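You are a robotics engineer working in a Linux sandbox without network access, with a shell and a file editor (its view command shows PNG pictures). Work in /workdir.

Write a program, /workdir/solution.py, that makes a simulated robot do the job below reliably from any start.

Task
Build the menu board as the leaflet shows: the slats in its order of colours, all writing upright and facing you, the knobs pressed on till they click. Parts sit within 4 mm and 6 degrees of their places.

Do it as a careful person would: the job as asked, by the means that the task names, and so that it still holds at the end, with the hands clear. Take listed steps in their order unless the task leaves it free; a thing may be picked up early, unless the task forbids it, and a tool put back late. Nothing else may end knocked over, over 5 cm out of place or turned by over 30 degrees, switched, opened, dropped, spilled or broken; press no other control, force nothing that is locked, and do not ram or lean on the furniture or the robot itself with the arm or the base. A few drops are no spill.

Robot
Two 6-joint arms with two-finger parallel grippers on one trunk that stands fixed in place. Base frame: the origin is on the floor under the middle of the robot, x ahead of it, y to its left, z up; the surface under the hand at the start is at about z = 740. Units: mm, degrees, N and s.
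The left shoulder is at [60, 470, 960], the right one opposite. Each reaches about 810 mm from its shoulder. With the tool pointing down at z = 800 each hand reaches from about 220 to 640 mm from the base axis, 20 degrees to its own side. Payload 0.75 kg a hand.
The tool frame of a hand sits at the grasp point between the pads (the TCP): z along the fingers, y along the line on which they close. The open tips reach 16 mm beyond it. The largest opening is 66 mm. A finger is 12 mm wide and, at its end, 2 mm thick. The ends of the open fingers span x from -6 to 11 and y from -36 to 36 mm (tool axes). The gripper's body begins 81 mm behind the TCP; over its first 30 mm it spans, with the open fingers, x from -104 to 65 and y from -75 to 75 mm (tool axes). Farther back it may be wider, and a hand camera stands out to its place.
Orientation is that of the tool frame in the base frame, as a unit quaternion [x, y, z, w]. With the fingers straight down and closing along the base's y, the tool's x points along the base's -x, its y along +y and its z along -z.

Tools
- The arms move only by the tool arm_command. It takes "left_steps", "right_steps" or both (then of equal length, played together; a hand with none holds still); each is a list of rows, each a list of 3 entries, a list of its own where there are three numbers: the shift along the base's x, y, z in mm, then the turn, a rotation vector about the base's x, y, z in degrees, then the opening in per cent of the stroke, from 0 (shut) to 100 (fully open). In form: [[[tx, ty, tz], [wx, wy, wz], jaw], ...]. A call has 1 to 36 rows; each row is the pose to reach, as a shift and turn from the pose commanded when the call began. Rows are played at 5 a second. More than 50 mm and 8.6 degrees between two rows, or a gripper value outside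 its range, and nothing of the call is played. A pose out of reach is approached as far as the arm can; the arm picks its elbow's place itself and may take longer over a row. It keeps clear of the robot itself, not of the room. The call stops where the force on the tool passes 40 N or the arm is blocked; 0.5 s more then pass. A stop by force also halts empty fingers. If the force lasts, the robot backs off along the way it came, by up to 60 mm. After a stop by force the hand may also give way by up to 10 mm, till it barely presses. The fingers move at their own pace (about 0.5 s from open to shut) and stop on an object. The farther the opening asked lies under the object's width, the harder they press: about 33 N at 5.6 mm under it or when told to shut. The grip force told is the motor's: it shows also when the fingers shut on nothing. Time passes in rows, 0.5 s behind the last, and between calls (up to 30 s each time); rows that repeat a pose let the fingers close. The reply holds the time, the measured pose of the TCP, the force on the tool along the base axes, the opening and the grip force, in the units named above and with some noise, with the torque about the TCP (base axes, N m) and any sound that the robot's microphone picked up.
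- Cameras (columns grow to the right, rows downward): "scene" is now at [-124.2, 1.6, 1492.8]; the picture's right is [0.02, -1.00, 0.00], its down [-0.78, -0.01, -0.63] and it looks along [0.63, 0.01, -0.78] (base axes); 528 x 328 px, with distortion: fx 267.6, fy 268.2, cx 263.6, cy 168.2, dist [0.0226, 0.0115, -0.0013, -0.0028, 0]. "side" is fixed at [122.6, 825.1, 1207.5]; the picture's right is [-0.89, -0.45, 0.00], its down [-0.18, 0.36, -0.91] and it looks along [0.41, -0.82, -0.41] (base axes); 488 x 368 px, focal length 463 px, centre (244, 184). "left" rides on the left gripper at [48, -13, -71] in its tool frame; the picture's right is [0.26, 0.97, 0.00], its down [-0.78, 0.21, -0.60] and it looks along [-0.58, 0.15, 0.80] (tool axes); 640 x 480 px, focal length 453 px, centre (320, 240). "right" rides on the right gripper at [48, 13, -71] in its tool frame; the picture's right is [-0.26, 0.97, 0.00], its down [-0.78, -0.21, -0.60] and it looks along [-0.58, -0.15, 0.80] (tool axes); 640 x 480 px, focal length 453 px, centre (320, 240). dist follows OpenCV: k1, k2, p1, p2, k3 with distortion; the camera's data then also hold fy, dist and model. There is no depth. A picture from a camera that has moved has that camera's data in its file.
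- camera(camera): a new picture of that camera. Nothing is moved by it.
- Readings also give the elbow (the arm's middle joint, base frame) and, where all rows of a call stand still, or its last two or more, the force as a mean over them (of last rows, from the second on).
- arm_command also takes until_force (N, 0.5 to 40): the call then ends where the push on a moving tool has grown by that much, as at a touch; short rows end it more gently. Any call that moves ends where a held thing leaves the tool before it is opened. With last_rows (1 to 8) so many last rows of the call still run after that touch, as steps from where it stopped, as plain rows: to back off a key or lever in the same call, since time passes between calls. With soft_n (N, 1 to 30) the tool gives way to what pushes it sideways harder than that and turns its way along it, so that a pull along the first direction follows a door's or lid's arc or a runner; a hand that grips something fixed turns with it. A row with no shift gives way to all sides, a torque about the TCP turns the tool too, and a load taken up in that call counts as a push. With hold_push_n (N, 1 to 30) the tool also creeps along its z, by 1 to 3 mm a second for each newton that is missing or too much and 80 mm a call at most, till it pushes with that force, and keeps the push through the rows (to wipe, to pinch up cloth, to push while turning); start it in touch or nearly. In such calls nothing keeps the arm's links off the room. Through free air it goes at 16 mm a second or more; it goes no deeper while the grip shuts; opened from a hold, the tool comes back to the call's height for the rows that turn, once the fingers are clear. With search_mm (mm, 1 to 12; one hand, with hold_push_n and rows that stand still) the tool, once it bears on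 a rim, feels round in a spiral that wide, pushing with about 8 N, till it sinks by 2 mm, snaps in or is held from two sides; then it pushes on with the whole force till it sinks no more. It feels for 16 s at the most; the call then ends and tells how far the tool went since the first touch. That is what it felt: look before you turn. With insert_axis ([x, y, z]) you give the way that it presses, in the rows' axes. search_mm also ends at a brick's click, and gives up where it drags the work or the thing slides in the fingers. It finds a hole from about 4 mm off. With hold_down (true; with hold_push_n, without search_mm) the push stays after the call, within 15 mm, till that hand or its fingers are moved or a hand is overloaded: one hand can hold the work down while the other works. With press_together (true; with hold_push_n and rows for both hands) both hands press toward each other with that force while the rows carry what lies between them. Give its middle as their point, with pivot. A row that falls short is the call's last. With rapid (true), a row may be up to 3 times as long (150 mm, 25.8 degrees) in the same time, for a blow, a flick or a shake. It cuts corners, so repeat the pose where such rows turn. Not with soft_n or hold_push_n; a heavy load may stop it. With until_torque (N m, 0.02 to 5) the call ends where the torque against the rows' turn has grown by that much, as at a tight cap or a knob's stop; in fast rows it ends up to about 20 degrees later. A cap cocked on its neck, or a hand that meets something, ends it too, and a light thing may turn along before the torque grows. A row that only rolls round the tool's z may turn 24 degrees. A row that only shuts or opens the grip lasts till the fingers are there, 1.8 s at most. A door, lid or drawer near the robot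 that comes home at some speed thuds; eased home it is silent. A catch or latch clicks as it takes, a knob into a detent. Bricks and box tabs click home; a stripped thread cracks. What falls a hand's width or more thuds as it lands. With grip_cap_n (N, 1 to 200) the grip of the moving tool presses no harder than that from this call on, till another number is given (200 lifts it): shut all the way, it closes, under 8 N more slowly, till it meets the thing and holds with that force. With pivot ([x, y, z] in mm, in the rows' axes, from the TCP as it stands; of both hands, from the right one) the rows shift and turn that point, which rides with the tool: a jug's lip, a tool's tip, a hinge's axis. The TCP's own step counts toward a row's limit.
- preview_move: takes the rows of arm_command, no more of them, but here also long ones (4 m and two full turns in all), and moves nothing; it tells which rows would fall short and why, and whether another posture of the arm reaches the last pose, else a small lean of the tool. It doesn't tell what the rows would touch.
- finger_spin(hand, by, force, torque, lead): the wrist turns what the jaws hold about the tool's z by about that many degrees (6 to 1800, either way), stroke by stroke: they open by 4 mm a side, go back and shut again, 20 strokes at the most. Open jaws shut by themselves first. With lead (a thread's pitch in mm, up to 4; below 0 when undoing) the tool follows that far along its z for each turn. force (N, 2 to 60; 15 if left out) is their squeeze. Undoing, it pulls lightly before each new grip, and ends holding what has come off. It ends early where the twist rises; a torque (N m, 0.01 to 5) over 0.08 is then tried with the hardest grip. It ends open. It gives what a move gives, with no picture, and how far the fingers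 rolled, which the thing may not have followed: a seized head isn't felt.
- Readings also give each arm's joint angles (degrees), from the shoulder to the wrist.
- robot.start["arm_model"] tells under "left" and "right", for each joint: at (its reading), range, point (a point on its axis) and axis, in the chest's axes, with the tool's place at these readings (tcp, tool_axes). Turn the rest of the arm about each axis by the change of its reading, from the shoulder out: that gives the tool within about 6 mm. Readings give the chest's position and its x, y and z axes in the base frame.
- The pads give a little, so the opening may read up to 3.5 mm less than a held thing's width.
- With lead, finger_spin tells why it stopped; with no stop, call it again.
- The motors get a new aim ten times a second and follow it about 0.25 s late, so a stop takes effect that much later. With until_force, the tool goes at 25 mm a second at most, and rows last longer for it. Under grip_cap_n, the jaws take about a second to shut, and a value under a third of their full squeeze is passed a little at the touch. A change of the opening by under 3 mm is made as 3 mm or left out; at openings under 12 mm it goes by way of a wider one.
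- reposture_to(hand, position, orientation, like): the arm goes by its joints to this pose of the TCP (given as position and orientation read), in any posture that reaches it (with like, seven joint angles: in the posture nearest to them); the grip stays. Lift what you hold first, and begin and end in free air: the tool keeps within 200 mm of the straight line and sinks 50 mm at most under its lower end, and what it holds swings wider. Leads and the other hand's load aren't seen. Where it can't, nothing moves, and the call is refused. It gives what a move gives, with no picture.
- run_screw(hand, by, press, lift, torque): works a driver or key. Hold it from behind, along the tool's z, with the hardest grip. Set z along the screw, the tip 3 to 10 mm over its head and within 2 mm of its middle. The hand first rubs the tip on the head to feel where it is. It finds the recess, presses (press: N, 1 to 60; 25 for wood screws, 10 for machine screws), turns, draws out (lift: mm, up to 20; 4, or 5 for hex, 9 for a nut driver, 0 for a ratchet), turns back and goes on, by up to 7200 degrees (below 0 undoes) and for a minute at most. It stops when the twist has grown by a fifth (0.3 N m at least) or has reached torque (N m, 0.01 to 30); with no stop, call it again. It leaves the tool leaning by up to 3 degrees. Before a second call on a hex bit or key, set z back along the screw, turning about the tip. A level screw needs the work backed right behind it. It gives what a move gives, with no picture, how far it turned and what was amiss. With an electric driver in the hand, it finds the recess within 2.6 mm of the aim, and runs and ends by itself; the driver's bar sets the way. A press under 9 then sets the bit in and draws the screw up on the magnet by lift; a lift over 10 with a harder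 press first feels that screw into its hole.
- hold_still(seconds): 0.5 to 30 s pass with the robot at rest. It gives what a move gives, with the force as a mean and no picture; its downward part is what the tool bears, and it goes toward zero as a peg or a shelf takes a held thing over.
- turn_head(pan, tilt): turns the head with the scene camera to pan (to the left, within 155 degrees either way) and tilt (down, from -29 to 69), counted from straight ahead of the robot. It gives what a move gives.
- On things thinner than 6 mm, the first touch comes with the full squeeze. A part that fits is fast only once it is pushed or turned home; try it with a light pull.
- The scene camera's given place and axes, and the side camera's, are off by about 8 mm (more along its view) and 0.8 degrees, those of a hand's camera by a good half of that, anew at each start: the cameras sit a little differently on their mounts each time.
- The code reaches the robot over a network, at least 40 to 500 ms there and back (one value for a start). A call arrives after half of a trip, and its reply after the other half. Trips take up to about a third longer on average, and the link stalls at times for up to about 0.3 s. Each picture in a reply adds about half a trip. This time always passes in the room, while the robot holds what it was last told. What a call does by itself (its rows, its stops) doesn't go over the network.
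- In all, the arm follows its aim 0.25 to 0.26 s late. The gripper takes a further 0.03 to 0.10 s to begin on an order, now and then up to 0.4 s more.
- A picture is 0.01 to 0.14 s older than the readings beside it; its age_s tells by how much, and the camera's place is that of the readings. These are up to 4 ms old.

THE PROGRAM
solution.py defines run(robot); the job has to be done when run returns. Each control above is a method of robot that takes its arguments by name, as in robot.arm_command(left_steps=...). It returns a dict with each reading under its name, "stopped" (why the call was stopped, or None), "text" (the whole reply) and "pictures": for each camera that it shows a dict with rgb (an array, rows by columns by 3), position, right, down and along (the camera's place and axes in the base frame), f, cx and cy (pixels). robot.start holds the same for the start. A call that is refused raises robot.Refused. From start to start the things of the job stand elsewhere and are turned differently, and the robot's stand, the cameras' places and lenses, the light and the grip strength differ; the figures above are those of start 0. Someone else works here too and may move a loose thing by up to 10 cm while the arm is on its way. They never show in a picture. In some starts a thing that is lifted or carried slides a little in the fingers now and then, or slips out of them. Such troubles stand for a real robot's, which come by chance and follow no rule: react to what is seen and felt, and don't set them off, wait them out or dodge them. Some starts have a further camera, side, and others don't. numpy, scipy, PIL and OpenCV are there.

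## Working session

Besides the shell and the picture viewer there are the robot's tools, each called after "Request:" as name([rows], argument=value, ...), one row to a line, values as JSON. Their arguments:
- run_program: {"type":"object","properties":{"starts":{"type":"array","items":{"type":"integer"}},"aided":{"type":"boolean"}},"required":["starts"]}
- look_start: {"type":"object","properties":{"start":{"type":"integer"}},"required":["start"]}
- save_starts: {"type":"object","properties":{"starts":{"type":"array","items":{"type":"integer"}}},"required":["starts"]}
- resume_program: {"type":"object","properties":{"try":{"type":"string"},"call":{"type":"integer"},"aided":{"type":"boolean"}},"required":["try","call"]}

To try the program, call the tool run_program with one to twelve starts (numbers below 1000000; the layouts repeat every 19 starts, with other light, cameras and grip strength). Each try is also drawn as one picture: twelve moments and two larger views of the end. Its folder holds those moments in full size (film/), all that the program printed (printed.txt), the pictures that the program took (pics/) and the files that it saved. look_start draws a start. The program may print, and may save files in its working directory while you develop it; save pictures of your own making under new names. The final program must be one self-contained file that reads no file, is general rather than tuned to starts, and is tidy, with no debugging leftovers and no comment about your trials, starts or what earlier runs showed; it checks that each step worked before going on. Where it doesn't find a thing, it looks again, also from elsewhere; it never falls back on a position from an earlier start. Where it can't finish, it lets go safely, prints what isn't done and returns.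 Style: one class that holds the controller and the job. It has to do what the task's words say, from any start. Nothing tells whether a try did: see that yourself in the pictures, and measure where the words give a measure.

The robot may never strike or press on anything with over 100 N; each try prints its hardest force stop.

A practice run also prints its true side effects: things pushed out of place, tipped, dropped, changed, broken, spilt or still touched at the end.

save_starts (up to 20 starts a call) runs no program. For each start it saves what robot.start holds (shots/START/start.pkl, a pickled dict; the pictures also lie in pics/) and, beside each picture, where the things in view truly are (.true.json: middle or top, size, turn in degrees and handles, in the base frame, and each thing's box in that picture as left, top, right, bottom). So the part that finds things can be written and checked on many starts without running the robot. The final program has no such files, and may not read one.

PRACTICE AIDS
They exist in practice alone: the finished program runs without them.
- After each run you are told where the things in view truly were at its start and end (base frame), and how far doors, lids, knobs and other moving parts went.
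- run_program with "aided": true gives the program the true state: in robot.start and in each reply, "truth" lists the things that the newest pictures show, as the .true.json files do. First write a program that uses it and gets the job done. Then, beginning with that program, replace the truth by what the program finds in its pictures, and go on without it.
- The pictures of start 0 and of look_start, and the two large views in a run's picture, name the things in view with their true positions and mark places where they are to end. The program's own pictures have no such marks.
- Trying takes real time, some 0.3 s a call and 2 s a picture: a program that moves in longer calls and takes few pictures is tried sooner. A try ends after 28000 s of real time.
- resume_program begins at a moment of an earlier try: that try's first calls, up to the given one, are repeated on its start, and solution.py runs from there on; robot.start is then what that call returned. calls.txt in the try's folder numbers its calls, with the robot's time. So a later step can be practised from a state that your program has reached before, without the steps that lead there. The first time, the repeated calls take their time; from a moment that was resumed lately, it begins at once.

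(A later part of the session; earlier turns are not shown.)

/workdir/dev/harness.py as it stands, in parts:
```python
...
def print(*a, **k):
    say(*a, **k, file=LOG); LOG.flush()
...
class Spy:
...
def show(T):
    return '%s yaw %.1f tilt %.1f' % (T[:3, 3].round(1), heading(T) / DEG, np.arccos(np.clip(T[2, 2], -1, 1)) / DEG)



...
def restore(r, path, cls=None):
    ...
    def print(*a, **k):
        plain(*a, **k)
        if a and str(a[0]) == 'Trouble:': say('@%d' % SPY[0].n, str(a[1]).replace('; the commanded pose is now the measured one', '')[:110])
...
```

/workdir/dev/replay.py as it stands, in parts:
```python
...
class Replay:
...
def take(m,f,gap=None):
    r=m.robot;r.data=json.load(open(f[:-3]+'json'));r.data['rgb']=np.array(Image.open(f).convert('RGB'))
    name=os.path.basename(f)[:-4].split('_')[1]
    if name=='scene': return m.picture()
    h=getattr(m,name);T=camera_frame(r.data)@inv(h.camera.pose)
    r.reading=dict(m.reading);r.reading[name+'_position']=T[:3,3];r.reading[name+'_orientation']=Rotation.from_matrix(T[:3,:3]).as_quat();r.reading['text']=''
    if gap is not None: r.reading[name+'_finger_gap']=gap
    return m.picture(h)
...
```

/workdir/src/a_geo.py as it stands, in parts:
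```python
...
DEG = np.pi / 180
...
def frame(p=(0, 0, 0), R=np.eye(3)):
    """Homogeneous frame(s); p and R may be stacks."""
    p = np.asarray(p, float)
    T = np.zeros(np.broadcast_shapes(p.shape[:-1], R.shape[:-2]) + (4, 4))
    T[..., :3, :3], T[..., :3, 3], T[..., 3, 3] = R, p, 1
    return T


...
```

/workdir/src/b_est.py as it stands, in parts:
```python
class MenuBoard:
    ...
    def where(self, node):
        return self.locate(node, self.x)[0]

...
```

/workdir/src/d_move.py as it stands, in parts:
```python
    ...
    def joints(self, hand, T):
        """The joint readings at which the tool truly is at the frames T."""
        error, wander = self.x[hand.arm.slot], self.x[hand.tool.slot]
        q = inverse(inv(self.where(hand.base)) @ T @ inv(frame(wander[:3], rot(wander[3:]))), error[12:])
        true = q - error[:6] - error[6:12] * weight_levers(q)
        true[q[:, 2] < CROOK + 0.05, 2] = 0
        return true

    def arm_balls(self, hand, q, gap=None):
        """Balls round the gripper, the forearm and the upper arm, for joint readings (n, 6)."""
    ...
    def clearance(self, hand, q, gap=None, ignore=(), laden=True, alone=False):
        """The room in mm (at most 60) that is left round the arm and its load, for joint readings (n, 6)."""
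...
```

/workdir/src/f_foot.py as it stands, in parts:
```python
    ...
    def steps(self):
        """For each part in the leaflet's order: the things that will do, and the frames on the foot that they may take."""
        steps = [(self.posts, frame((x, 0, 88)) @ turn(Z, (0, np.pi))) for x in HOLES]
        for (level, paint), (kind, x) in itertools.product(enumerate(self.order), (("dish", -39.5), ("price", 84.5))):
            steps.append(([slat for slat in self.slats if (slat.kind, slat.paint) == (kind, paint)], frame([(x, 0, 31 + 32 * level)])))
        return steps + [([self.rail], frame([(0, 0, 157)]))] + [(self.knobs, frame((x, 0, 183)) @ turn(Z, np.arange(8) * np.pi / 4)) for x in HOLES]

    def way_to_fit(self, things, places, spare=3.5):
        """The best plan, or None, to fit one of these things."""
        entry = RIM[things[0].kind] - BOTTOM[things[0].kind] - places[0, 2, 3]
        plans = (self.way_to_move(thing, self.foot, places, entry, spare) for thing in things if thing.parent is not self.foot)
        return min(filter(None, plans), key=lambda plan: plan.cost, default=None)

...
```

```bash
cd /workdir; grep -v "inch\|^ *press\|look\|feel" runs/036_start53/log.txt | cut -c1-170 | awk 'NR>14' | awk '/  way/{n++; if(n>3) next} !/  way/{n=0} {print}' | head -100; echo ....; grep -c "^ASIDE" runs/036_start53/log.txt; grep "^ASIDE\|^DRAG" runs/036_start53/log.txt | awk '{print $1,$2}' | uniq -c
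```

```text
COLOURS (4, 3, 1, 2) 0.0
COLOURS (3, 1, 4, 2) 1.0
  way 11 [406.36 -82.44 -90.  ] strokes 2 ['knob'] ['rail']
ASIDE knob call 49 t 119 right cost 0 low 0 grip [ 3.  0. 13.] yaw 180.0 tilt 180.0
   est [ 289.9 -195.4  753. ] yaw -0.4 tilt 0.0 true [ 292. -195.  753.] yaw -51 tilt 0 | foot [378.6 -63.  755.1] yaw -6.7 tilt 0.0 true [379. -63. 755.] yaw -7 tilt 0
  way 11 [405.75 -82.23 -90.  ] strokes 2 [] ['rail']
  way 13 [390.47 -87.71 -90.  ] strokes 2 [] []
DRAG foot call 73 t 171
   drag [ 383.94 -107.74  -45.  ] [ 379.1 -115.9  755.1] yaw -41.1 tilt 0.6 [5.1, 1.2, -2.7]
   drag [357.97 -96.42 -60.  ] [ 359.6 -110.8  755.3] yaw -57.8 tilt 0.5 [-2.7, -8.2, 8.8]
   drag [355.84 -97.6  -62.15] [ 358.6 -104.   755.2] yaw -61.4 tilt 0.5 [5.4, -1.3, 0.1]
   est [ 358.6 -103.7  755. ] yaw -61.9 tilt 0.0 true [ 359. -103.  755.] yaw -62 tilt 0 | foot [ 358.6 -103.7  755. ] yaw -61.9 tilt 0.0 true [ 359. -103.  755.] yaw -62
  way 6 [377.67 -73.81 -90.  ] strokes 1 [] ['rail']
ASIDE rail call 98 t 226 right cost 94 low 0 grip [-13.8   0.   16.4] yaw 180.0 tilt 170.0
   est [ 612.6 -117.4  753. ] yaw 99.7 tilt 0.0 true [630. -69. 753.] yaw 100 tilt 0 | foot [ 358.9 -103.5  755. ] yaw -62.0 tilt 0.0 true [ 359. -103.  755.] yaw -62 til
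Trouble: the rail isn't where it was
RECOVER call 102
GUESS rail [1.   0.67 0.65 0.58] [632. -70.] 100
  way 6 [377.56 -73.86 -90.  ] strokes 1 [] ['rail']
  way 7 [401.15 -92.94 -90.  ] strokes 1 [] ['rail']
  way 5 [389.35 -95.9  -90.  ] strokes 1 ['knob'] ['rail']
ASIDE knob call 116 t 277 right cost 1 low 0 grip [-0. -3. 13.] yaw 90.0 tilt 180.0
   est [ 274.6 -270.5  753. ] yaw 179.8 tilt 0.0 true [ 278. -269.  753.] yaw -35 tilt 0 | foot [ 358.7 -103.5  755.2] yaw -61.9 tilt 0.0 true [ 359. -103.  755.] yaw -62
  way 6 [377.63 -73.8  -90.  ] strokes 1 [] ['rail']
  way 5 [389.4  -95.85 -90.  ] strokes 1 [] ['rail']
  way 7 [401.18 -92.91 -90.  ] strokes 1 [] ['rail']
ASIDE knob call 140 t 347 right cost 3 low 0 grip [ 0.6 -0.  13.4] yaw -0.0 tilt 160.0
   est [260.6 135.  753. ] yaw -89.8 tilt 0.0 true [260. 133. 753.] yaw -140 tilt 0 | foot [ 358.8 -103.5  755.2] yaw -61.9 tilt 0.0 true [ 359. -103.  755.] yaw -62 tilt
  way 6 [377.68 -73.79 -90.  ] strokes 1 [] ['rail']
  way 5 [389.44 -95.85 -90.  ] strokes 1 [] ['rail']
  way 7 [401.21 -92.91 -90.  ] strokes 1 [] ['rail']
ASIDE knob call 163 t 408 right cost 1 low 0 grip [ 0.   1.2 13.4] yaw -90.0 tilt 170.0
   est [ 289.8 -330.9  753. ] yaw 90.2 tilt 0.0 true [ 293. -330.  753.] yaw -125 tilt 0 | foot [ 358.7 -103.5  755.2] yaw -61.9 tilt 0.0 true [ 359. -103.  755.] yaw -62
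  way 6 [377.56 -73.86 -90.  ] strokes 1 [] ['rail']
  way 5 [389.32 -95.92 -90.  ] strokes 1 [] ['rail']
  way 7 [401.07 -92.98 -90.  ] strokes 1 [] ['rail']
ASIDE knob call 188 t 481 left cost 0 low 0 grip [ 3.  0. 13.] yaw 180.0 tilt 180.0
   est [427.2 314.6 753. ] yaw 0.1 tilt 0.0 true [426. 312. 753.] yaw -51 tilt 0 | foot [ 358.7 -103.6  755.2] yaw -61.9 tilt 0.0 true [ 359. -103.  755.] yaw -62 tilt 0
  way 6 [377.51 -73.89 -90.  ] strokes 1 [] ['rail']
  way 5 [389.28 -95.95 -90.  ] strokes 1 [] ['rail']
  way 7 [401.04 -93.01 -90.  ] strokes 1 [] ['rail']
Trouble: no site for the foot
RECOVER call 212
  way 6 [377.57 -73.89 -90.  ] strokes 1 [] ['rail']
  way 5 [389.33 -95.96 -90.  ] strokes 1 [] ['rail']
  way 7 [401.08 -93.02 -90.  ] strokes 1 [] ['rail']
ASIDE knob call 218 t 586 left cost 0 low 0 grip [ 0.  3. 13.] yaw -90.0 tilt 180.0
   est [425.9 315.7 753. ] yaw 0.1 tilt 0.0 true [424. 314. 753.] yaw -52 tilt 0 | foot [ 358.7 -103.6  755.3] yaw -61.9 tilt 0.0 true [ 359. -103.  755.] yaw -62 tilt 0
  way 6 [377.56 -73.91 -90.  ] strokes 1 [] ['rail']
  way 5 [389.31 -95.97 -90.  ] strokes 1 [] ['rail']
  way 7 [401.07 -93.03 -90.  ] strokes 1 [] ['rail']
Trouble: no site for the foot
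RECOVER call 241
  way 6 [377.6  -73.91 -90.  ] strokes 1 [] ['rail']
  way 5 [389.35 -95.98 -90.  ] strokes 1 [] ['rail']
  way 7 [401.1  -93.05 -90.  ] strokes 1 [] ['rail']
Trouble: no site for the foot
RECOVER call 248
  way 6 [377.63 -73.92 -90.  ] strokes 1 [] ['rail']
  way 5 [389.38 -95.99 -90.  ] strokes 1 [] ['rail']
  way 7 [401.12 -93.06 -90.  ] strokes 1 [] ['rail']
Trouble: no site for the foot
RECOVER call 252
  way 6 [377.66 -73.93 -90.  ] strokes 1 [] ['rail']
  way 5 [389.41 -96.   -90.  ] strokes 1 [] ['rail']
  way 7 [401.15 -93.07 -90.  ] strokes 1 [] ['rail']
Trouble: no site for the foot
RECOVER call 258
  way 6 [377.69 -73.94 -90.  ] strokes 1 [] ['rail']
  way 5 [389.43 -96.01 -90.  ] strokes 1 [] ['rail']
  way 7 [401.17 -93.08 -90.  ] strokes 1 [] ['rail']
ASIDE knob call 262 t 789 left cost 1 low 0 grip [ 2.9 -0.8 13. ] yaw 165.0 tilt 180.0
   est [424.3 316.1 753. ] yaw 0.1 tilt 0.0 true [423. 313. 753.] yaw -52 tilt 0 | foot [ 358.9 -103.7  755.3] yaw -62.0 tilt 0.0 true [ 359. -103.  755.] yaw -62 tilt 0
  way 6 [377.71 -73.98 -90.  ] strokes 1 [] ['rail']
  way 5 [389.44 -96.06 -90.  ] strokes 1 [] ['rail']
  way 8 [340.17 -83.33 -90.  ] strokes 1 [] ['rail']
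ASIDE knob call 285 t 847 left cost 0 low 0 grip [ 3.  0. 13.] yaw 180.0 tilt 180.0
   est [425.2 315.1 753. ] yaw 0.1 tilt 0.0 true [424. 313. 753.] yaw -53 tilt 0 | foot [ 358.9 -103.6  755.3] yaw -62.0 tilt 0.0 true [ 359. -103.  755.] yaw -62 tilt 0
  way 6 [377.71 -73.97 -90.  ] strokes 1 [] ['rail']
  way 5 [389.43 -96.05 -90.  ] strokes 1 [] ['rail']
  way 8 [340.19 -83.31 -90.  ] strokes 1 [] ['rail']
ASIDE knob call 308 t 904 left cost 0 low 0 grip [ 3.  0. 13.] yaw 180.0 tilt 180.0
   SLID 321 knob [-0.03  0.09  1.67] [-0.29 -0.61 -0.01] gap 21.1
   est [425.4 314.8 753. ] yaw -0.3 tilt 0.0 true [424. 312. 753.] yaw -55 tilt 0 | foot [ 358.9 -103.6  755.3] yaw -62.0 tilt 0.0 true [ 359. -103.  755.] yaw -62 tilt 0
  way 6 [377.69 -73.91 -90.  ] strokes 1 [] ['rail']
  way 5 [389.42 -95.99 -90.  ] strokes 1 [] ['rail']
  way 7 [401.15 -93.07 -90.  ] strokes 1 [] ['rail']
ASIDE knob call 331 t 960 left cost 0 low 0 grip [ 3.  0. 13.] yaw 180.0 tilt 180.0
   est [424.4 314.7 753. ] yaw 0.0 tilt 0.0 true [423. 312. 753.] yaw -55 tilt 0 | foot [ 358.9 -103.6  755.3] yaw -62.0 tilt 0.0 true [ 359. -103.  755.] yaw -62 tilt 0
  way 6 [377.69 -73.91 -90.  ] strokes 1 [] ['rail']
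  way 5 [389.41 -95.99 -90.  ] strokes 1 [] ['rail']
  way 7 [401.14 -93.07 -90.  ] strokes 1 [] ['rail']
ASIDE knob call 354 t 1016 left cost 0 low 0 grip [ 3.  0. 13.] yaw 180.0 tilt 180.0
   est [424.5 315.5 753. ] yaw -0.0 tilt 0.0 true [423. 313. 753.] yaw -55 tilt 0 | foot [ 358.9 -103.6  755.3] yaw -62.0 tilt 0.0 true [ 359. -103.  755.] yaw -62 tilt 0
  way 6 [377.69 -73.93 -90.  ] strokes 1 [] ['rail']
  way 5 [389.4  -96.01 -90.  ] strokes 1 [] ['rail']
  way 7 [401.12 -93.1  -90.  ] strokes 1 [] ['rail']
ASIDE knob call 377 t 1073 left cost 0 low 0 grip [ 3.  0. 13.] yaw 180.0 tilt 180.0
   est [424.6 315.2 753. ] yaw -0.0 tilt 0.0 true [423. 313. 753.] yaw -55 tilt 0 | foot [ 358.9 -103.5  755.3] yaw -62.0 tilt 0.0 true [ 359. -103.  755.] yaw -62 tilt 0
  way 6 [377.68 -73.88 -90.  ] strokes 1 [] ['rail']
....
103
      1 ASIDE knob
      1 DRAG foot
      1 ASIDE rail
    101 ASIDE knob
```

```bash
cd /workdir; grep -v "inch\|^ *press\|look" runs/036_start57/log.txt | cut -c1-190 | awk '/FIT rail/{f=1} f' | head -40
```

```text
FIT rail call 588 t 902 left cost 38 low 0 grip [-13.8   0.   12.4] yaw 180.0 tilt 170.0
   est [470.2 440.1 752.9] yaw 165.3 tilt 0.0 true [475. 429. 753.] yaw 165 tilt 0 | foot [414.7   2.2 755.6] yaw -89.2 tilt 0.1 true [414.  -6. 755.] yaw -90 tilt 0
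Trouble: the left arm has no room where it should go
RECOVER call 590
FIT rail call 594 t 911 left cost 39 low 0 grip [-13.8   0.   12.4] yaw 180.0 tilt 170.0
   est [470.3 440.1 752.9] yaw 165.3 tilt 0.0 true [475. 429. 753.] yaw 165 tilt 0 | foot [414.7   2.2 755.6] yaw -89.2 tilt 0.1 true [414.  -6. 755.] yaw -90 tilt 0
Trouble: the left arm has no room where it should go
RECOVER call 595
FIT rail call 601 t 919 left cost 42 low 0 grip [-13.8   0.   12.4] yaw 180.0 tilt 170.0
   est [470.5 440.  752.9] yaw 165.2 tilt 0.0 true [475. 429. 753.] yaw 165 tilt 0 | foot [414.7   2.2 755.6] yaw -89.2 tilt 0.1 true [414.  -6. 755.] yaw -90 tilt 0
Trouble: the left arm has no room where it should go
RECOVER call 602
FIT rail call 606 t 924 left cost 40 low 0 grip [-13.8   0.   12.4] yaw 180.0 tilt 170.0
   est [470.6 440.  752.9] yaw 165.2 tilt 0.0 true [475. 429. 753.] yaw 165 tilt 0 | foot [414.7   2.2 755.6] yaw -89.2 tilt 0.1 true [414.  -6. 755.] yaw -90 tilt 0
Trouble: the left arm has no room where it should go
RECOVER call 607
FIT rail call 613 t 932 left cost 47 low 0 grip [-13.8   0.   12.4] yaw 180.0 tilt 170.0
   est [470.8 440.  752.9] yaw 165.2 tilt 0.0 true [475. 429. 753.] yaw 165 tilt 0 | foot [414.7   2.2 755.6] yaw -89.2 tilt 0.1 true [414.  -6. 755.] yaw -90 tilt 0
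Trouble: the left arm has no room where it should go
RECOVER call 614
FIT rail call 618 t 937 left cost 45 low 0 grip [-6.2  0.  10.4] yaw -0.0 tilt 160.0
   feel 645 True steps 7 [0. 0.] [ 0.57 -0.24 -3.78] [3.2, -3.6, 0.2]
   est [414.9   2.  912.6] yaw -89.3 tilt 0.1 true [414.  -5. 945.] yaw -90 tilt 1 | foot [414.8   2.1 755.6] yaw -89.3 tilt 0.1 true [414.  -6. 755.] yaw -90 tilt 0
FIT knob call 653 t 980 left cost 10 low 0 grip [-2.3 -0.6 13.2] yaw -165.0 tilt 150.0
   feel 681 False steps 8 [0. 0.] [0.43 0.97 0.59] [2.7, -1.8, 4.6]
   feel 694 True steps 6 [0.28 0.78] [-0.64  0.18 -3.55] [1.5, -1.7, 1.3]
   est [413.4 126.  938.8] yaw -89.3 tilt 0.1 true [414. 118. 944.] yaw -20 tilt 3 | foot [414.8   2.1 755.7] yaw -89.3 tilt 0.1 true [414.  -6. 755.] yaw -90 tilt 0
PRESS call 701
   [713 arm_command] heard: snap
FIT knob call 716 t 1057 right cost 1 low 0 grip [ 0.   1.2 13.4] yaw -90.0 tilt 170.0
   feel 744 True steps 7 [0. 0.] [-0.77 -0.36 -4.45] [0.6, 2.1, 2.0]
   est [415.5 -42.9 938.8] yaw -44.3 tilt 0.0 true [414. -51. 945.] yaw -155 tilt 1 | foot [414.8   2.1 755.8] yaw -89.3 tilt 0.0 true [414.  -6. 755.] yaw -90 tilt 0
PRESS call 751
   [768 arm_command] heard: snap
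FIT knob call 771 t 1137 right cost 3 low 0 grip [ 0.   1.2 13.4] yaw -90.0 tilt 170.0
   feel 798 True steps 7 [0. 0.] [ 0.35 -0.13 -3.86] [2.5, 1.8, 0.9]
   est [ 416.5 -122.   938.7] yaw -89.3 tilt 0.0 true [ 415. -131.  944.] yaw -163 tilt 1 | foot [414.8   2.1 755.8] yaw -89.3 tilt 0.0 true [414.  -6. 755.] yaw -90 tilt 0
PRESS call 805
   [818 arm_command] heard: snap
The menu board is built.
```

```bash
cd /workdir; ls runs/036_start57/ | grep "ck_0[56]" | tr '\n' ' '; ls runs/036_start53/ | grep "ck_00\|ck_01" | tr '\n' ' '; cat > dev/t46.py <<'E'
exec(open('/workdir/dev/replay.py').read())
m=restore(Replay(),'036_start57/ck_0587.pkl')
p=m.way_to_fit(*m.steps()[len(m.fitted)],1);h=p.hand
for z in (0,20,45,55):
    q=m.joints(h,(frame(z*Z)@m.where(p.thing)@p.take)[None]);b=m.arm_balls(h,q,46)
    own=np.linalg.norm(b[:,:-15,None,:3]-b[:,None,-9:-2,:3],axis=-1)-b[:,:-15,None,3]
    print(z,q/DEG,m.clearance(h,q,46,alone=True),m.clearance(h,q,46),own.min())
for n in (140,161,183):
    m=restore(Replay(),'032_start34/ck_%04d.pkl'%n);m2=restore(Replay(),'032_start34/'+sorted(f for f in os.listdir('/workdir/runs/032_start34') if f.startswith('ck_0') and int(f[3:7])>n)[0])
    p=m2.right.plan;print(n,'take',p.take[:3,3],'skew',np.arcsin(p.take[2,1])/DEG,show(p.take))
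E
cd dev; python3 t46.py
```

```text
ck_0509.pkl ck_0511.pkl ck_0548.pkl ck_0550.pkl ck_0585.pkl ck_0587.pkl ck_0590r.pkl ck_0593.pkl ck_0595r.pkl ck_0600.pkl ck_0602r.pkl ck_0605.pkl ck_0607r.pkl ck_0612.pkl ck_0614r.pkl ck_0617.pkl ck_0650.pkl ck_0652.pkl ck_0699.pkl ck_0000.pkl ck_0048.pkl ck_0072.pkl ck_0097.pkl ck_0102r.pkl ck_0115.pkl ck_0139.pkl ck_0162.pkl ck_0187.pkl 0 [[  -6.32   38.5    92.4     0.93   57.51 -168.78]] [7.13] [7.13] 32.311725842859104
20 [[  -6.32   36.09   92.25    0.89   60.05 -168.69]] [8.98] [8.98] 32.18028188229921
45 [[  -6.33   33.27   91.71    0.83   63.4  -168.58]] [28.06] [28.06] 32.02439917515879
55 [[  -6.33   32.21   91.39    0.81   64.79 -168.53]] [-1.] [-1.] 31.965589494143003
140 take [-6.11  2.76 14.01] skew 15.011587535634009 [-6.1  2.8 14. ] yaw -0.0 tilt 154.6
161 take [-3.99  2.08 15.42] skew -9.16450348143411 [-4.   2.1 15.4] yaw -180.0 tilt 138.5
183 take [-7.49  2.08  8.97] skew 10.373068610265111 [-7.5  2.1  9. ] yaw -0.0 tilt 147.9
```

```bash
cd /workdir; ls; wc -l src/*; cat src/a_geo.py
```

```text
dev
pics
runs
shots
solution.py
src
start0
  469 src/a_geo.py
  210 src/b_est.py
  210 src/c_find.py
  204 src/d_move.py
  268 src/e_hand.py
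  255 src/f_foot.py
    4 src/z_run.py
 1620 total
"""Builds the menu board: foot, three posts, four pairs of slats, top rail and three knobs.

The parts' known shapes are fitted to the outlines in the pictures. One Kalman filter holds the parts' places together
with the errors of both arms and of the cameras, so every picture also calibrates the robot. Moves are planned against
these estimates and corrected for the joints' friction. Lengths are in mm, angles in radians unless a name says otherwise.
"""
import collections
import contextlib
import itertools
from types import SimpleNamespace

import cv2
import numpy as np
from scipy.sparse.csgraph import dijkstra
from scipy.spatial import ConvexHull
from scipy.spatial.distance import cdist
from scipy.spatial.transform import Rotation

DEG = np.pi / 180
X, Y, Z = np.eye(3)
TABLE = 740.0
WOOD, YELLOW, BLUE, RED, GREEN, TINTED, DARK, PLAIN = range(8)
COLOURS = {YELLOW: "yellow", BLUE: "blue", RED: "red", GREEN: "green"}
HOLES = (-124.0, 45.0, 124.0)
SLOTS = (-90.0, -30.0, 30.0, 90.0)
PADS, TIPS = (3.0, 0.0, 10.0), (3.6, 0.0, 17.5)  # the middle of the pads and of the fingertips in the tool frame
STANDS = {"foot": 15, "rail": 13, "knob": 13, "leaflet": 39}
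BOTTOM = {"post": -93, "dish": -16, "price": -16, "rail": -13, "knob": -13}
BANDS = [[(x, -0.1, z - 0.16 * (x + 213)) for x in range(-228, -197, 3)] for z in (-8.2, 0.8, 9.8, 18.8)]  # the slats in the leaflet's last drawing
RIM = {"post": 15, "dish": 144, "price": 144, "rail": 181, "knob": 181}  # where a part first meets its seat, over the foot's middle


class Record(SimpleNamespace):
    """Named values, compared by identity."""
    __eq__, __hash__ = object.__eq__, object.__hash__


class Failed(Exception):
    """A step did not work."""


# ---------------------------------------------------------------- frames

def rot(vector):
    return Rotation.from_rotvec(vector).as_matrix()


def rotvec(R):
    return Rotation.from_matrix(R).as_rotvec()


def frame(p=(0, 0, 0), R=np.eye(3)):
    """Homogeneous frame(s); p and R may be stacks."""
    p = np.asarray(p, float)
    T = np.zeros(np.broadcast_shapes(p.shape[:-1], R.shape[:-2]) + (4, 4))
    T[..., :3, :3], T[..., :3, 3], T[..., 3, 3] = R, p, 1
    return T


def turn(axis, angle):
    return frame(R=rot(np.multiply.outer(angle, axis)))


def inv(T):
    R = np.swapaxes(T[..., :3, :3], -1, -2)
    return frame(-(R @ T[..., :3, 3:])[..., 0], R)


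def apply(T, points):
    return np.asarray(points, float) @ np.swapaxes(T[..., :3, :3], -1, -2) + T[..., None, :3, 3]


def adjoint(T):
    """Takes a small shift and turn in T's own axes to a twist about the base origin."""
    R = T[:3, :3]
    return np.block([[R, np.cross(T[:3, 3], R.T).T], [np.zeros((3, 3)), R]])


def apart(A, B):
    """Distance and angle between two frames."""
    return np.linalg.norm(A[:3, 3] - B[:3, 3]), np.linalg.norm(rotvec(A[:3, :3] @ B[:3, :3].T))


def between(A, B, share):
    """Frames on the straight way from A to B."""
    share = np.asarray(share, float)[:, None]
    return frame(A[:3, 3] + share * (B - A)[:3, 3], rot(share * rotvec(B[:3, :3] @ A[:3, :3].T)) @ A[:3, :3])


def heading(T):
    return np.arctan2(T[1, 0], T[0, 0])


def wrap(angle):
    return (angle + np.pi) % (2 * np.pi) - np.pi


def spread(shift, degrees):
    """Standard deviations of a pose along and about its own axes."""
    return np.r_[np.broadcast_to(shift, 3), np.broadcast_to(degrees, 3) * DEG]


# ---------------------------------------------------------------- shapes

def solid(points, paint):
    points = np.array(points, float)
    hull = ConvexHull(points)
    faces = hull.equations
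    edges = [(*np.delete(hull.simplices[f], k), f, g) for f, near in enumerate(hull.neighbors)
             for k, g in enumerate(near) if g > f and faces[f, :3] @ faces[g, :3] < 0.99999]
    middle = (points.min(0) + points.max(0)) / 2
    return Record(points=points, faces=faces, edges=np.array(edges), planes=np.unique(faces.round(6), axis=0), paint=paint,
                  middle=middle, half=points.max(0) - middle, radius=np.linalg.norm(points - middle, axis=1).max())


def box(x, y, z, paint, bevel=0.0):
    corners = np.array(list(itertools.product(x, y, z)), float)
    if bevel:
        inward = np.sign(corners.mean(0) - corners) * bevel
        corners = np.vstack([corners + inward * axes for axes in 1 - np.eye(3)])
    return solid(corners, paint)


def round_solid(profile, paint, x=0.0):
    angles = np.arange(16) * np.pi / 8
    return solid([(x + r * np.cos(a), r * np.sin(a), z) for r, z in profile for a in angles], paint)


def shape(kind, paint=None):
    """The convex solids of a thing in its own frame: x along its length, z up, the writing towards -y."""
    if kind == "foot":
        return [box((-150, 150), (-45, 45), (-15, 15), WOOD, 1.5)] + [box((x - 6.7, x + 6.7), (-9.5, 9.5), (15, 15.05), DARK) for x in HOLES]
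    if kind == "rail":
        return [box((-140, 140), (-14, 14), (-13, 13), WOOD, 0.4)] + [round_solid([(5.2, 13), (5.2, 13.05)], DARK, x) for x in HOLES]
    if kind == "post":
        cheek = ((12, -73), (12, 55.8), (5.5, 55.8), (3.75, 49.8), (3.75, -73))
        return [solid([(x, side * y, z) for x in (-12, 12) for y, z in cheek], WOOD) for side in (-1, 1)] + [
            box((-5.5, 5.5), (-3.75, 3.75), (-73, 55.8), WOOD), round_solid([(4, 55.8), (4, 91), (2.5, 93)], WOOD),
            box((-6, 6), (-9, 9), (-93, -73), WOOD)]
    if kind == "knob":
        return [round_solid([(10.35, -13), (10.35, -2.7)], DARK), round_solid([(10.35, -2.7), (11.25, 3.2), (9.4, 10), (3, 12.6)], DARK)]
    if kind in ("dish", "price"):
        half = 77.5 if kind == "dish" else 32.5
        return [box((-half, half), (-3, 3), (-16, 16), paint)]
    if kind == "leaflet":
        drawings = (itertools.product((-90.7, 90.7), (-27.8, 27.8)), ((-242.3, 35.5), (-160.3, 23.8), (-162.7, -17.2), (-241.7, -7.2)),
                    ((-250, -19.8), (-249.7, -12.8), (-242, -6.5), (-154, -16.8), (-154.3, -24.5), (-164.7, -34.5)))
        return [box((-314, 106), (0, 120), (-45.5, 251.5), PLAIN)] + [solid([(x, y, z) for x, z in corners for y in (-0.05, 0)], WOOD) for corners in drawings]
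    if kind == "post rack":
        return [box((-28, 28), (-110, 110), (0, 26), WOOD)]
    width = (-54.2, 54.2) if kind == "dish rack" else (-22.5, 22.5)
    return [box(width, (-115, 115), (0, 5), paint)] + [box(width, (y - 11.65, y + 11.65), (5, 15.2), paint) for y in SLOTS]


def corners_of(solids):
    points = np.vstack([body.points for body in solids])
    return np.array(list(itertools.product(*zip(points.min(0), points.max(0)))))


def standing(kind):
    """A thing's frame when it stands on a spot of the table."""
    return frame(STANDS.get(kind, 0) * Z) @ turn(X, -30 * DEG * (kind == "leaflet"))


def fan(point, turns, leans):
    """Frames at a point that look down, turned about the vertical and leant about their y (degrees)."""
    return np.array([frame(point, rot(a * DEG * Z) @ rot((180 + lean) * DEG * Y)) for a in turns for lean in leans])


def holds(kind):
    """Ways to hold a thing: the frames between the pads in its own frame, a cost for each, and the width held."""
    if kind == "post":
        pads = np.vstack([fan((0, 0, z), (0, 90, 180, 270), range(-60, 61, 10)) for z in (26, 32)])
        return pads, 20 * np.abs(pads[:, 0, 1]) + 2 * (pads[:, 2, 3] - 26), 24
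    if kind == "knob":  # leant the other way, the camera would look along the knob, whose flank then mirrors the table
        return fan((0, 0, 3), range(0, 360, 15), range(-50, 1, 10)), 0, 22
    if kind == "rail":
        pads = np.vstack([fan((x, 0, z), (0, 180), range(-60, 61, 10)) for x in (0, -15, 15) for z in (2, 6)])
        x, _, z = np.moveaxis(apply(inv(pads), [(x, 0, 13) for x in HOLES]), -1, 0)
        blind = (np.abs(np.arctan2(45 - x, 81 + z) - 36 * DEG) > 22 * DEG).all(1)  # no hole in the camera's view
        return pads, 2 * np.abs(pads[:, 0, 3]) + 2 * (pads[:, 2, 3] - 2) + 40 * blind, 28
    pads = np.vstack([fan((x, 0, 10.5), (0, 180), range(-40, 41, 5)) for x in ((0, -20, 20) if kind == "dish" else (0,))])
    return pads, 0.2 * np.abs(pads[:, 0, 3]), 6


def on_table(x, y, yaw, height):
    return frame(np.stack(np.broadcast_arrays(x, y, TABLE + height), -1)) @ turn(Z, yaw)


def wheeled(pose, end, drive, spin):
    """The foot's x, y and yaw after the held end has moved it as friction allows: along itself, or round a point past its middle."""
    x, y, yaw = pose
    ahead, back = drive - 65 * end, 65 * end
    return x + ahead * np.cos(yaw) + back * np.cos(yaw + spin), y + ahead * np.sin(yaw) + back * np.sin(yaw + spin), yaw + spin


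def finger_shapes(gap):
    """Both fingers in the tool frame: a wedge each, and the bulge at its root."""
    wedge = [(x, y, 17.5) for x in (-1.4, 8.6) for y in (0.05, 1.75)] + [(-21.9, 5.75, -40), (-21.9, 26.9, -40), (24.85, 5.75, -40), (20.15, 26.9, -40)]
    bulge = [(x, y, z) for x, z in ((24, -40), (27, -45), (27, -52), (20, -62), (-24, -62), (-24, -40)) for y in (5.5, 42)]
    return [solid([(x, side * (gap / 2 + y), z) for x, y, z in points], paint)
            for side in (-1, 1) for points, paint in ((wedge, DARK), (bulge, PLAIN))]


def chain(start, end):
    """Overlapping balls (x, y, z, radius) from one ball to another."""
    start, end = np.array(start, float), np.array(end, float)
    length, balls, share = np.linalg.norm((end - start)[:3]), [end], 0.0
    while share < 1:
        balls.append(start + share * (end - start))
        share += max(1.1 * balls[-1][3], 3.5) / length
    return balls


def gripper_balls(gap, side):
    """The gripper with its two cameras, as balls in the tool frame."""
    finger = sum((chain((x, 1.2, 15.5, 1.6), root) for x, root in (
        (0, (-17, 10, -40, 5.5)), (0, (-17, 22, -40, 5.5)), (7.2, (20, 10, -40, 5.5)), (7.2, (16, 22, -40, 5.5)), (3.6, (1.5, 16, -40, 11)))), [])
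    finger = np.array(finger + chain((-14, 15, -51, 12), (16, 15, -51, 12)) + chain((-13, 31, -53, 12), (15, 31, -53, 12))) + (0, gap / 2, 0, 0)
    half = chain((-9, 0, -78, 16), (-9, 60, -78, 16)) + chain((9, 0, -78, 16), (9, 60, -78, 16)) + chain((-82, 7, -106, 23), (-30, 5, -125, 15))
    body = chain((-6, 0, -112, 34), (-6, 0, -200, 38)) + chain((54, 13 * side, -73, 15), (20, 0, -97, 7))
    return np.vstack([np.vstack([finger, half]) * (1, mirror, 1, 1) for mirror in (-1, 1)] + body)


def thing_balls(solids):
    """Balls along the edges of the box round a thing."""
    lines = [np.linspace(a, b, int(np.abs(a - b).max() / 9) + 2) for a, b in itertools.combinations(corners_of(solids), 2) if (a != b).sum() == 1]
    return np.pad(np.unique(np.vstack(lines), axis=0), ((0, 0), (0, 1)), constant_values=1)


def carried(T, balls):
    """The balls, given in the frame(s) T, in the room."""
    centres = apply(T, balls[:, :3])
    return np.concatenate([centres, np.broadcast_to(balls[:, 3:], centres.shape[:-1] + (1,))], -1)


# ---------------------------------------------------------------- pictures

def camera_frame(data):
    return frame(data["position"], Rotation.from_matrix(np.column_stack([data["right"], data["down"], data["along"]])).as_matrix())


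def ramp(value, low, high):
    return np.clip((value - low) / (high - low), 0, 1)


def colour_cast(view):
    """Log colour ratios of the table's grey; nan where little of it shows."""
    spots = grid(range(280, 700, 5), range(-520, 460, 5))
    pixels = pixels_at(view, np.moveaxis(cv2.blur(view.rgb, (3, 3)), 2, 0), spots[in_picture(view, *project(view, spots))]).T + 4
    ratios = np.log(pixels[:, ::2] / pixels[:, 1:2])[pixels.mean(1) > 60]
    grey = np.zeros(2)
    for radius in (0.25, 0.12, 0.07, 0.07):
        near = np.linalg.norm(ratios - grey, axis=1) < radius
        grey = np.median(ratios[near], axis=0) if near.sum() > 100 else np.full(2, np.nan)
    return grey


def paint_maps(rgb, grey):
    """For each paint, how much each pixel looks like it."""
    image = cv2.GaussianBlur(rgb, (0, 0), 0.8) + 4
    u = np.log(image[..., 0] / image[..., 1]) - np.float32(grey[0])
    v = np.log(image[..., 2] / image[..., 1]) - np.float32(grey[1])
    light = image.mean(2)
    strength, hue = np.hypot(u, v) * ramp(light, 10, 34), np.degrees(np.arctan2(v, u))
    bands = ((-51, 18, 0.2, 0.36), (-80, 11, 0.4, 0.6), (125, 35, 0.08, 0.2), (-8, 22, 0.25, 0.45), (-135, 32, 0.15, 0.3))
    maps = [ramp(np.abs((hue - middle + 180) % 360 - 180), half + 4, half - 4) * ramp(strength, low, high) for middle, half, low, high in bands]
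    tinted = cv2.dilate(np.max(maps, axis=0), np.ones((3, 3)))
    return np.stack(maps + [tinted, -np.log(light) / 0.7]).astype(np.float32)


def project(view, points):
    """Pixels and depths of points."""
    local = (points - view.T[:3, 3]) @ view.T[:3, :3]
    x, y = np.moveaxis(local[..., :2] / np.maximum(local[..., 2:], 1.0), -1, 0)
    if view.dist is not None:
        k1, k2, p1, p2, k3 = view.dist
        r2 = np.minimum(x * x + y * y, 3)
        gain = 1 + r2 * (k1 + r2 * (k2 + r2 * k3))
        x, y = x * gain + 2 * p1 * x * y + p2 * (r2 + 2 * x * x), y * gain + p1 * (r2 + 2 * y * y) + 2 * p2 * x * y
    return np.stack([x, y], -1) * view.f + view.centre, local[..., 2]


def pixel_motion(view, points):
    """How the points' pixels move under a twist about the base origin, (n, 2, 6)."""
    local = (points - view.T[:3, 3]) @ view.T[:3, :3]
    slope = (view.T[:3, :2].T - (local[:, :2] / local[:, 2:])[:, :, None] * view.T[:3, 2]) * (view.f / local[:, 2:])[:, :, None]
    return np.concatenate([slope, np.cross(points[:, None], slope)], 2)


def in_picture(view, px, depth, border=5):
    return (depth > 20) & (px >= border).all(-1) & (px < np.array(view.size) - border).all(-1)


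def pixels_at(view, image, points):
    column, row = project(view, points)[0].round().astype(int).T
    return image[..., row, column]


def cast(eye, rays, placed):
    """Distance (in ray lengths) and index of the first solid that each ray meets."""
    nearest, which = np.full(len(rays), np.inf), np.full(len(rays), -1)
    unit = rays / np.linalg.norm(rays, axis=1, keepdims=True)
    for k, (body, T) in enumerate(placed):
        origin = (eye - T[:3, 3]) @ T[:3, :3]
        towards = T[:3, :3] @ (body.middle - origin)
        i = np.flatnonzero(towards @ towards - np.maximum(unit @ towards, 0) ** 2 < body.radius ** 2)
        if len(i):
            slope = rays[i] @ (T[:3, :3] @ body.planes[:, :3].T)
            t = -(body.planes[:, :3] @ origin + body.planes[:, 3]) / np.where(np.abs(slope) < 1e-9, 1e-9, slope)
            enter, leave = np.where(slope < 0, t, -np.inf).max(1), np.where(slope >= 0, t, np.inf).min(1)
            hit = (enter < leave) & (enter > 0) & (enter < nearest[i])
            nearest[i[hit]], which[i[hit]] = enter[hit], k
    return nearest, which


def behind_balls(eye, points, balls, beyond=0.0):
    """Which points are covered by one of the balls (x, y, z, radius) that lies less than `beyond` past them."""
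    rays = points - eye
    length = np.linalg.norm(rays, axis=-1, keepdims=True)
    towards = balls[:, :3] - eye
    along = (rays / length) @ towards.T
    return (((towards ** 2).sum(1) - along ** 2 < balls[:, 3] ** 2) & (along > 0) & (along < length + beyond)).any(-1)


def some(edges, chosen):
    return Record(**{name: value[chosen] for name, value in vars(edges).items()})


def outline(view, placed, spacing, border=5):
    """Points, `spacing` pixels apart, on the visible outlines where a solid stands against another paint."""
    eye, rows = view.T[:3, 3], [np.zeros((0, 7))]
    for k, (body, T) in enumerate(placed):
        facing = body.faces[:, :3] @ ((eye - T[:3, 3]) @ T[:3, :3]) + body.faces[:, 3] > 0
        rim = body.edges[facing[body.edges[:, 2]] != facing[body.edges[:, 3]]]
        if body.paint == PLAIN or not len(rim):
            continue
        corners = apply(T, body.points) - eye
        a, b = corners[rim[:, 0]], corners[rim[:, 1]]
        side = np.cross(a, b)
        size = np.linalg.norm(side, axis=1) + 1e-9
        pixels = view.f[0] * size / np.linalg.norm(a + b, axis=1) * 2 / np.maximum((a + b) @ view.T[:3, 2] / 2, 40)
        count = (pixels / spacing + np.arange(len(rim)) * 0.618 % 1).astype(int)
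        i = np.repeat(np.arange(len(rim)), count)
        share = (np.arange(len(i)) - (np.cumsum(count) - count)[i] + 0.5) / count[i]
        side *= (-np.sign(side @ (corners.mean(0))) / size)[:, None]
        rows.append(np.column_stack([eye + a[i] + share[:, None] * (b - a)[i], side[i], np.full(len(i), k)]))
    rows = np.vstack(rows)
    px, depth = project(view, rows[:, :3])
    shown = in_picture(view, px, depth, border)
    rows, depth = rows[shown], depth[shown]
    points, side, index = rows[:, :3], rows[:, 3:6], rows[:, 6].astype(int)
    normal = side @ view.T[:3, :2]
    normal /= np.linalg.norm(normal, axis=1, keepdims=True)
    pixel = side * (depth / view.f[0])[:, None]
    paints = np.array([body.paint for body, _ in placed] + [-1])
    _, inner = cast(eye, points - 1.5 * pixel - eye, placed)
    distance, outer = cast(eye, points + 3 * pixel - eye, placed)
    edges = Record(points=points, normal=normal, solid=index, paint=paints[index], depth=depth)
    return some(edges, (inner == index) & (distance > 0.97) & (paints[outer] != paints[index]))


def contrast(view, edges, px, width):
    """How much more of its paint lies just inside than just outside of each outline point, for stacks of trial pixels."""
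    def paint_at(where):
        column, row = (np.clip(where[..., k] + 0.5, 0, view.size[k] - 1).astype(int) for k in (0, 1))
        return view.maps[edges.paint, row, column]
    return np.clip(paint_at(px - width * edges.normal) - paint_at(px + width * edges.normal), -0.5, 1)


def scan(view, placed, spots, turns, width):
    """How well solids that are placed round the origin fit the picture, when moved to each spot with each turn."""
    distance = np.linalg.norm(spots - view.T[:3, 3], axis=1).mean()
    cells = np.unique((spots - spots.min(0)) // (distance / 3.5), axis=0, return_inverse=True)[1].ravel()
    scores = np.zeros((len(spots), len(turns)))
    for cell, k in itertools.product(range(cells.max() + 1), range(len(turns))):
        middle = spots[cells == cell].mean(0)
        there = frame(middle, rot(turns[k] * Z))
        edges = outline(view, [(body, there @ T) for body, T in placed], view.spacing / 1.5, -300)
        edges = some(edges, slice(None, None, len(edges.paint) // 110 + 1))
        px, depth = project(view, edges.points + (spots[cells == cell] - middle)[:, None])
        fit = contrast(view, edges, px, max(width * view.f[0] / distance, 1.3)) * in_picture(view, px, depth)
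        scores[cells == cell, k] = fit.sum(1) / max(len(edges.paint), 6)
    return scores


def grid(xs, ys, z=TABLE):
    return np.array(list(itertools.product(xs, ys, [z])), float)


def edge_offsets(view, edges, px, reach):
    """How far along its normal, within `reach` pixels, each outline point finds its edge; nan where there is none."""
    def sample(image, where):
        where = where.astype(np.float32)
        return cv2.remap(image, where[..., 0], where[..., 1], cv2.INTER_LINEAR, borderMode=cv2.BORDER_REPLICATE)
    span = np.ceil(reach.max()) + 4
    steps = np.arange(-span, span + 0.1, 0.5)
    line = px[:, None] + steps[:, None] * edges.normal[:, None]
    profile = np.zeros(line.shape[:2], np.float32)
    for paint in np.unique(edges.paint):
        profile[edges.paint == paint] = sample(view.maps[paint], line[edges.paint == paint])
    broad, sharp = np.zeros_like(profile), np.zeros_like(profile)
    broad[:, 4:-4], sharp[:, 2:-2] = profile[:, :-8] - profile[:, 8:], profile[:, :-4] - profile[:, 4:]
    share = steps / reach[:, None]
    best = ((np.minimum(broad, 1) + 0.5 * np.minimum(sharp, 1)) * (1 - 0.3 * share ** 2) * (np.abs(share) <= 1)).argmax(1).clip(7, len(steps) - 8)
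    each = np.arange(len(best))
    window = line[each[:, None], best[:, None] + np.arange(-5, 6)]
    tangent = edges.normal[:, None, ::-1] * (1, -1)
    colours = sum(sample(view.rgb, window + k * tangent) for k in (-1.5, 0, 1.5)) / 3
    change = colours[:, :2].mean(1) - colours[:, -2:].mean(1)
    slope = np.einsum("nkc,nc->nk", colours[:, :-1] - colours[:, 1:], change)
    slope = np.maximum(slope - 0.35 * slope.max(1, keepdims=True), 0)
    offset = steps[best] + 0.5 * (slope @ (np.arange(10) - 4.5)) / (slope.sum(1) + 1e-6)
    return np.where((broad[each, best] > 0.4) & (np.linalg.norm(change, axis=1) > 8), offset, np.nan)


# ---------------------------------------------------------------- arms

UPPER_ARM, FOREARM, HAND = 305.9, 300.0, 199.8
CROOK = np.arctan2(60, 300)
LOWEST = np.array([-150, -95, 22, -170, 9, -171]) * DEG
HIGHEST = np.array([150, 67, 155, 170, 121, 171]) * DEG
SWEEP = np.array([520, 480, 380, 220, 220, 110])  # mm that the gripper goes per radian of each joint
PARKED = np.array([0, -25, 110, 0, 85, 0]) * DEG


def forward(q, stretch=(0, 0)):
    """For joint angles (n, 6): the tool frames, and a point on and the direction of each joint's axis, from the shoulder."""
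    links = ((Z, 0 * Z), (Y, (UPPER_ARM + stretch[0]) * np.array([np.sin(CROOK), 0, np.cos(CROOK)])),
             (Y, (FOREARM + stretch[1]) * Z), (Z, 0 * Z), (Y, 0 * Z), (Z, HAND * Z))
    R, p, points, axes = np.eye(3), np.zeros((len(q), 3)), [], []
    for angle, (axis, link) in zip(q.T, links):
        R = R @ rot(angle[:, None] * axis)
        points.append(p)
        axes.append(R @ axis)
        p = p + R @ link
    return frame(p, R), np.stack(points, 1), np.stack(axes, 1)


def inverse(T, stretch=(0, 0)):
    """Joint angles, elbow up, for tool frames (n, 4, 4) given from the shoulder; out of reach, the arm is straight."""
    upper, fore = UPPER_ARM + stretch[0], FOREARM + stretch[1]
    wrist = T[:, :3, 3] - HAND * T[:, :3, 2]
    waist, far = np.arctan2(wrist[:, 1], wrist[:, 0]), np.linalg.norm(wrist, axis=1)
    slope = np.arccos(wrist[:, 2] / far)
    raised = slope - np.arccos(np.clip((upper ** 2 + far ** 2 - fore ** 2) / (2 * upper * far), -1, 1)) - CROOK
    lowered = slope + np.arccos(np.clip((fore ** 2 + far ** 2 - upper ** 2) / (2 * fore * far), -1, 1))
    M = rot(-lowered[:, None] * Y) @ rot(-waist[:, None] * Z) @ T[:, :3, :3]
    return np.column_stack([waist, raised, lowered - raised, np.arctan2(M[:, 1, 2], M[:, 0, 2]),
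                            np.arccos(np.clip(M[:, 2, 2], -1, 1)), np.arctan2(M[:, 2, 1], -M[:, 2, 0])])


def weight_levers(q):
    """The lever (in metres) of the hand's weight about each joint."""
    T, points, axes = forward(q)
    return -np.cross(axes, apply(T, [(-10, 0, -120)]) - points)[..., 2] / 1000


def slack(q):
    """The angle left to the nearest joint limit."""
    return np.minimum(q - LOWEST, HIGHEST - q).min(-1)


def strain(q):
    """A cost for postures near a limit, a straight elbow or a straight wrist."""
    near = np.maximum(np.array([10, 10, 25, 15, 25, 15]) - np.minimum(q - LOWEST, HIGHEST - q) / DEG, 0)
    return 0.05 * (near ** 2).sum(-1)
```

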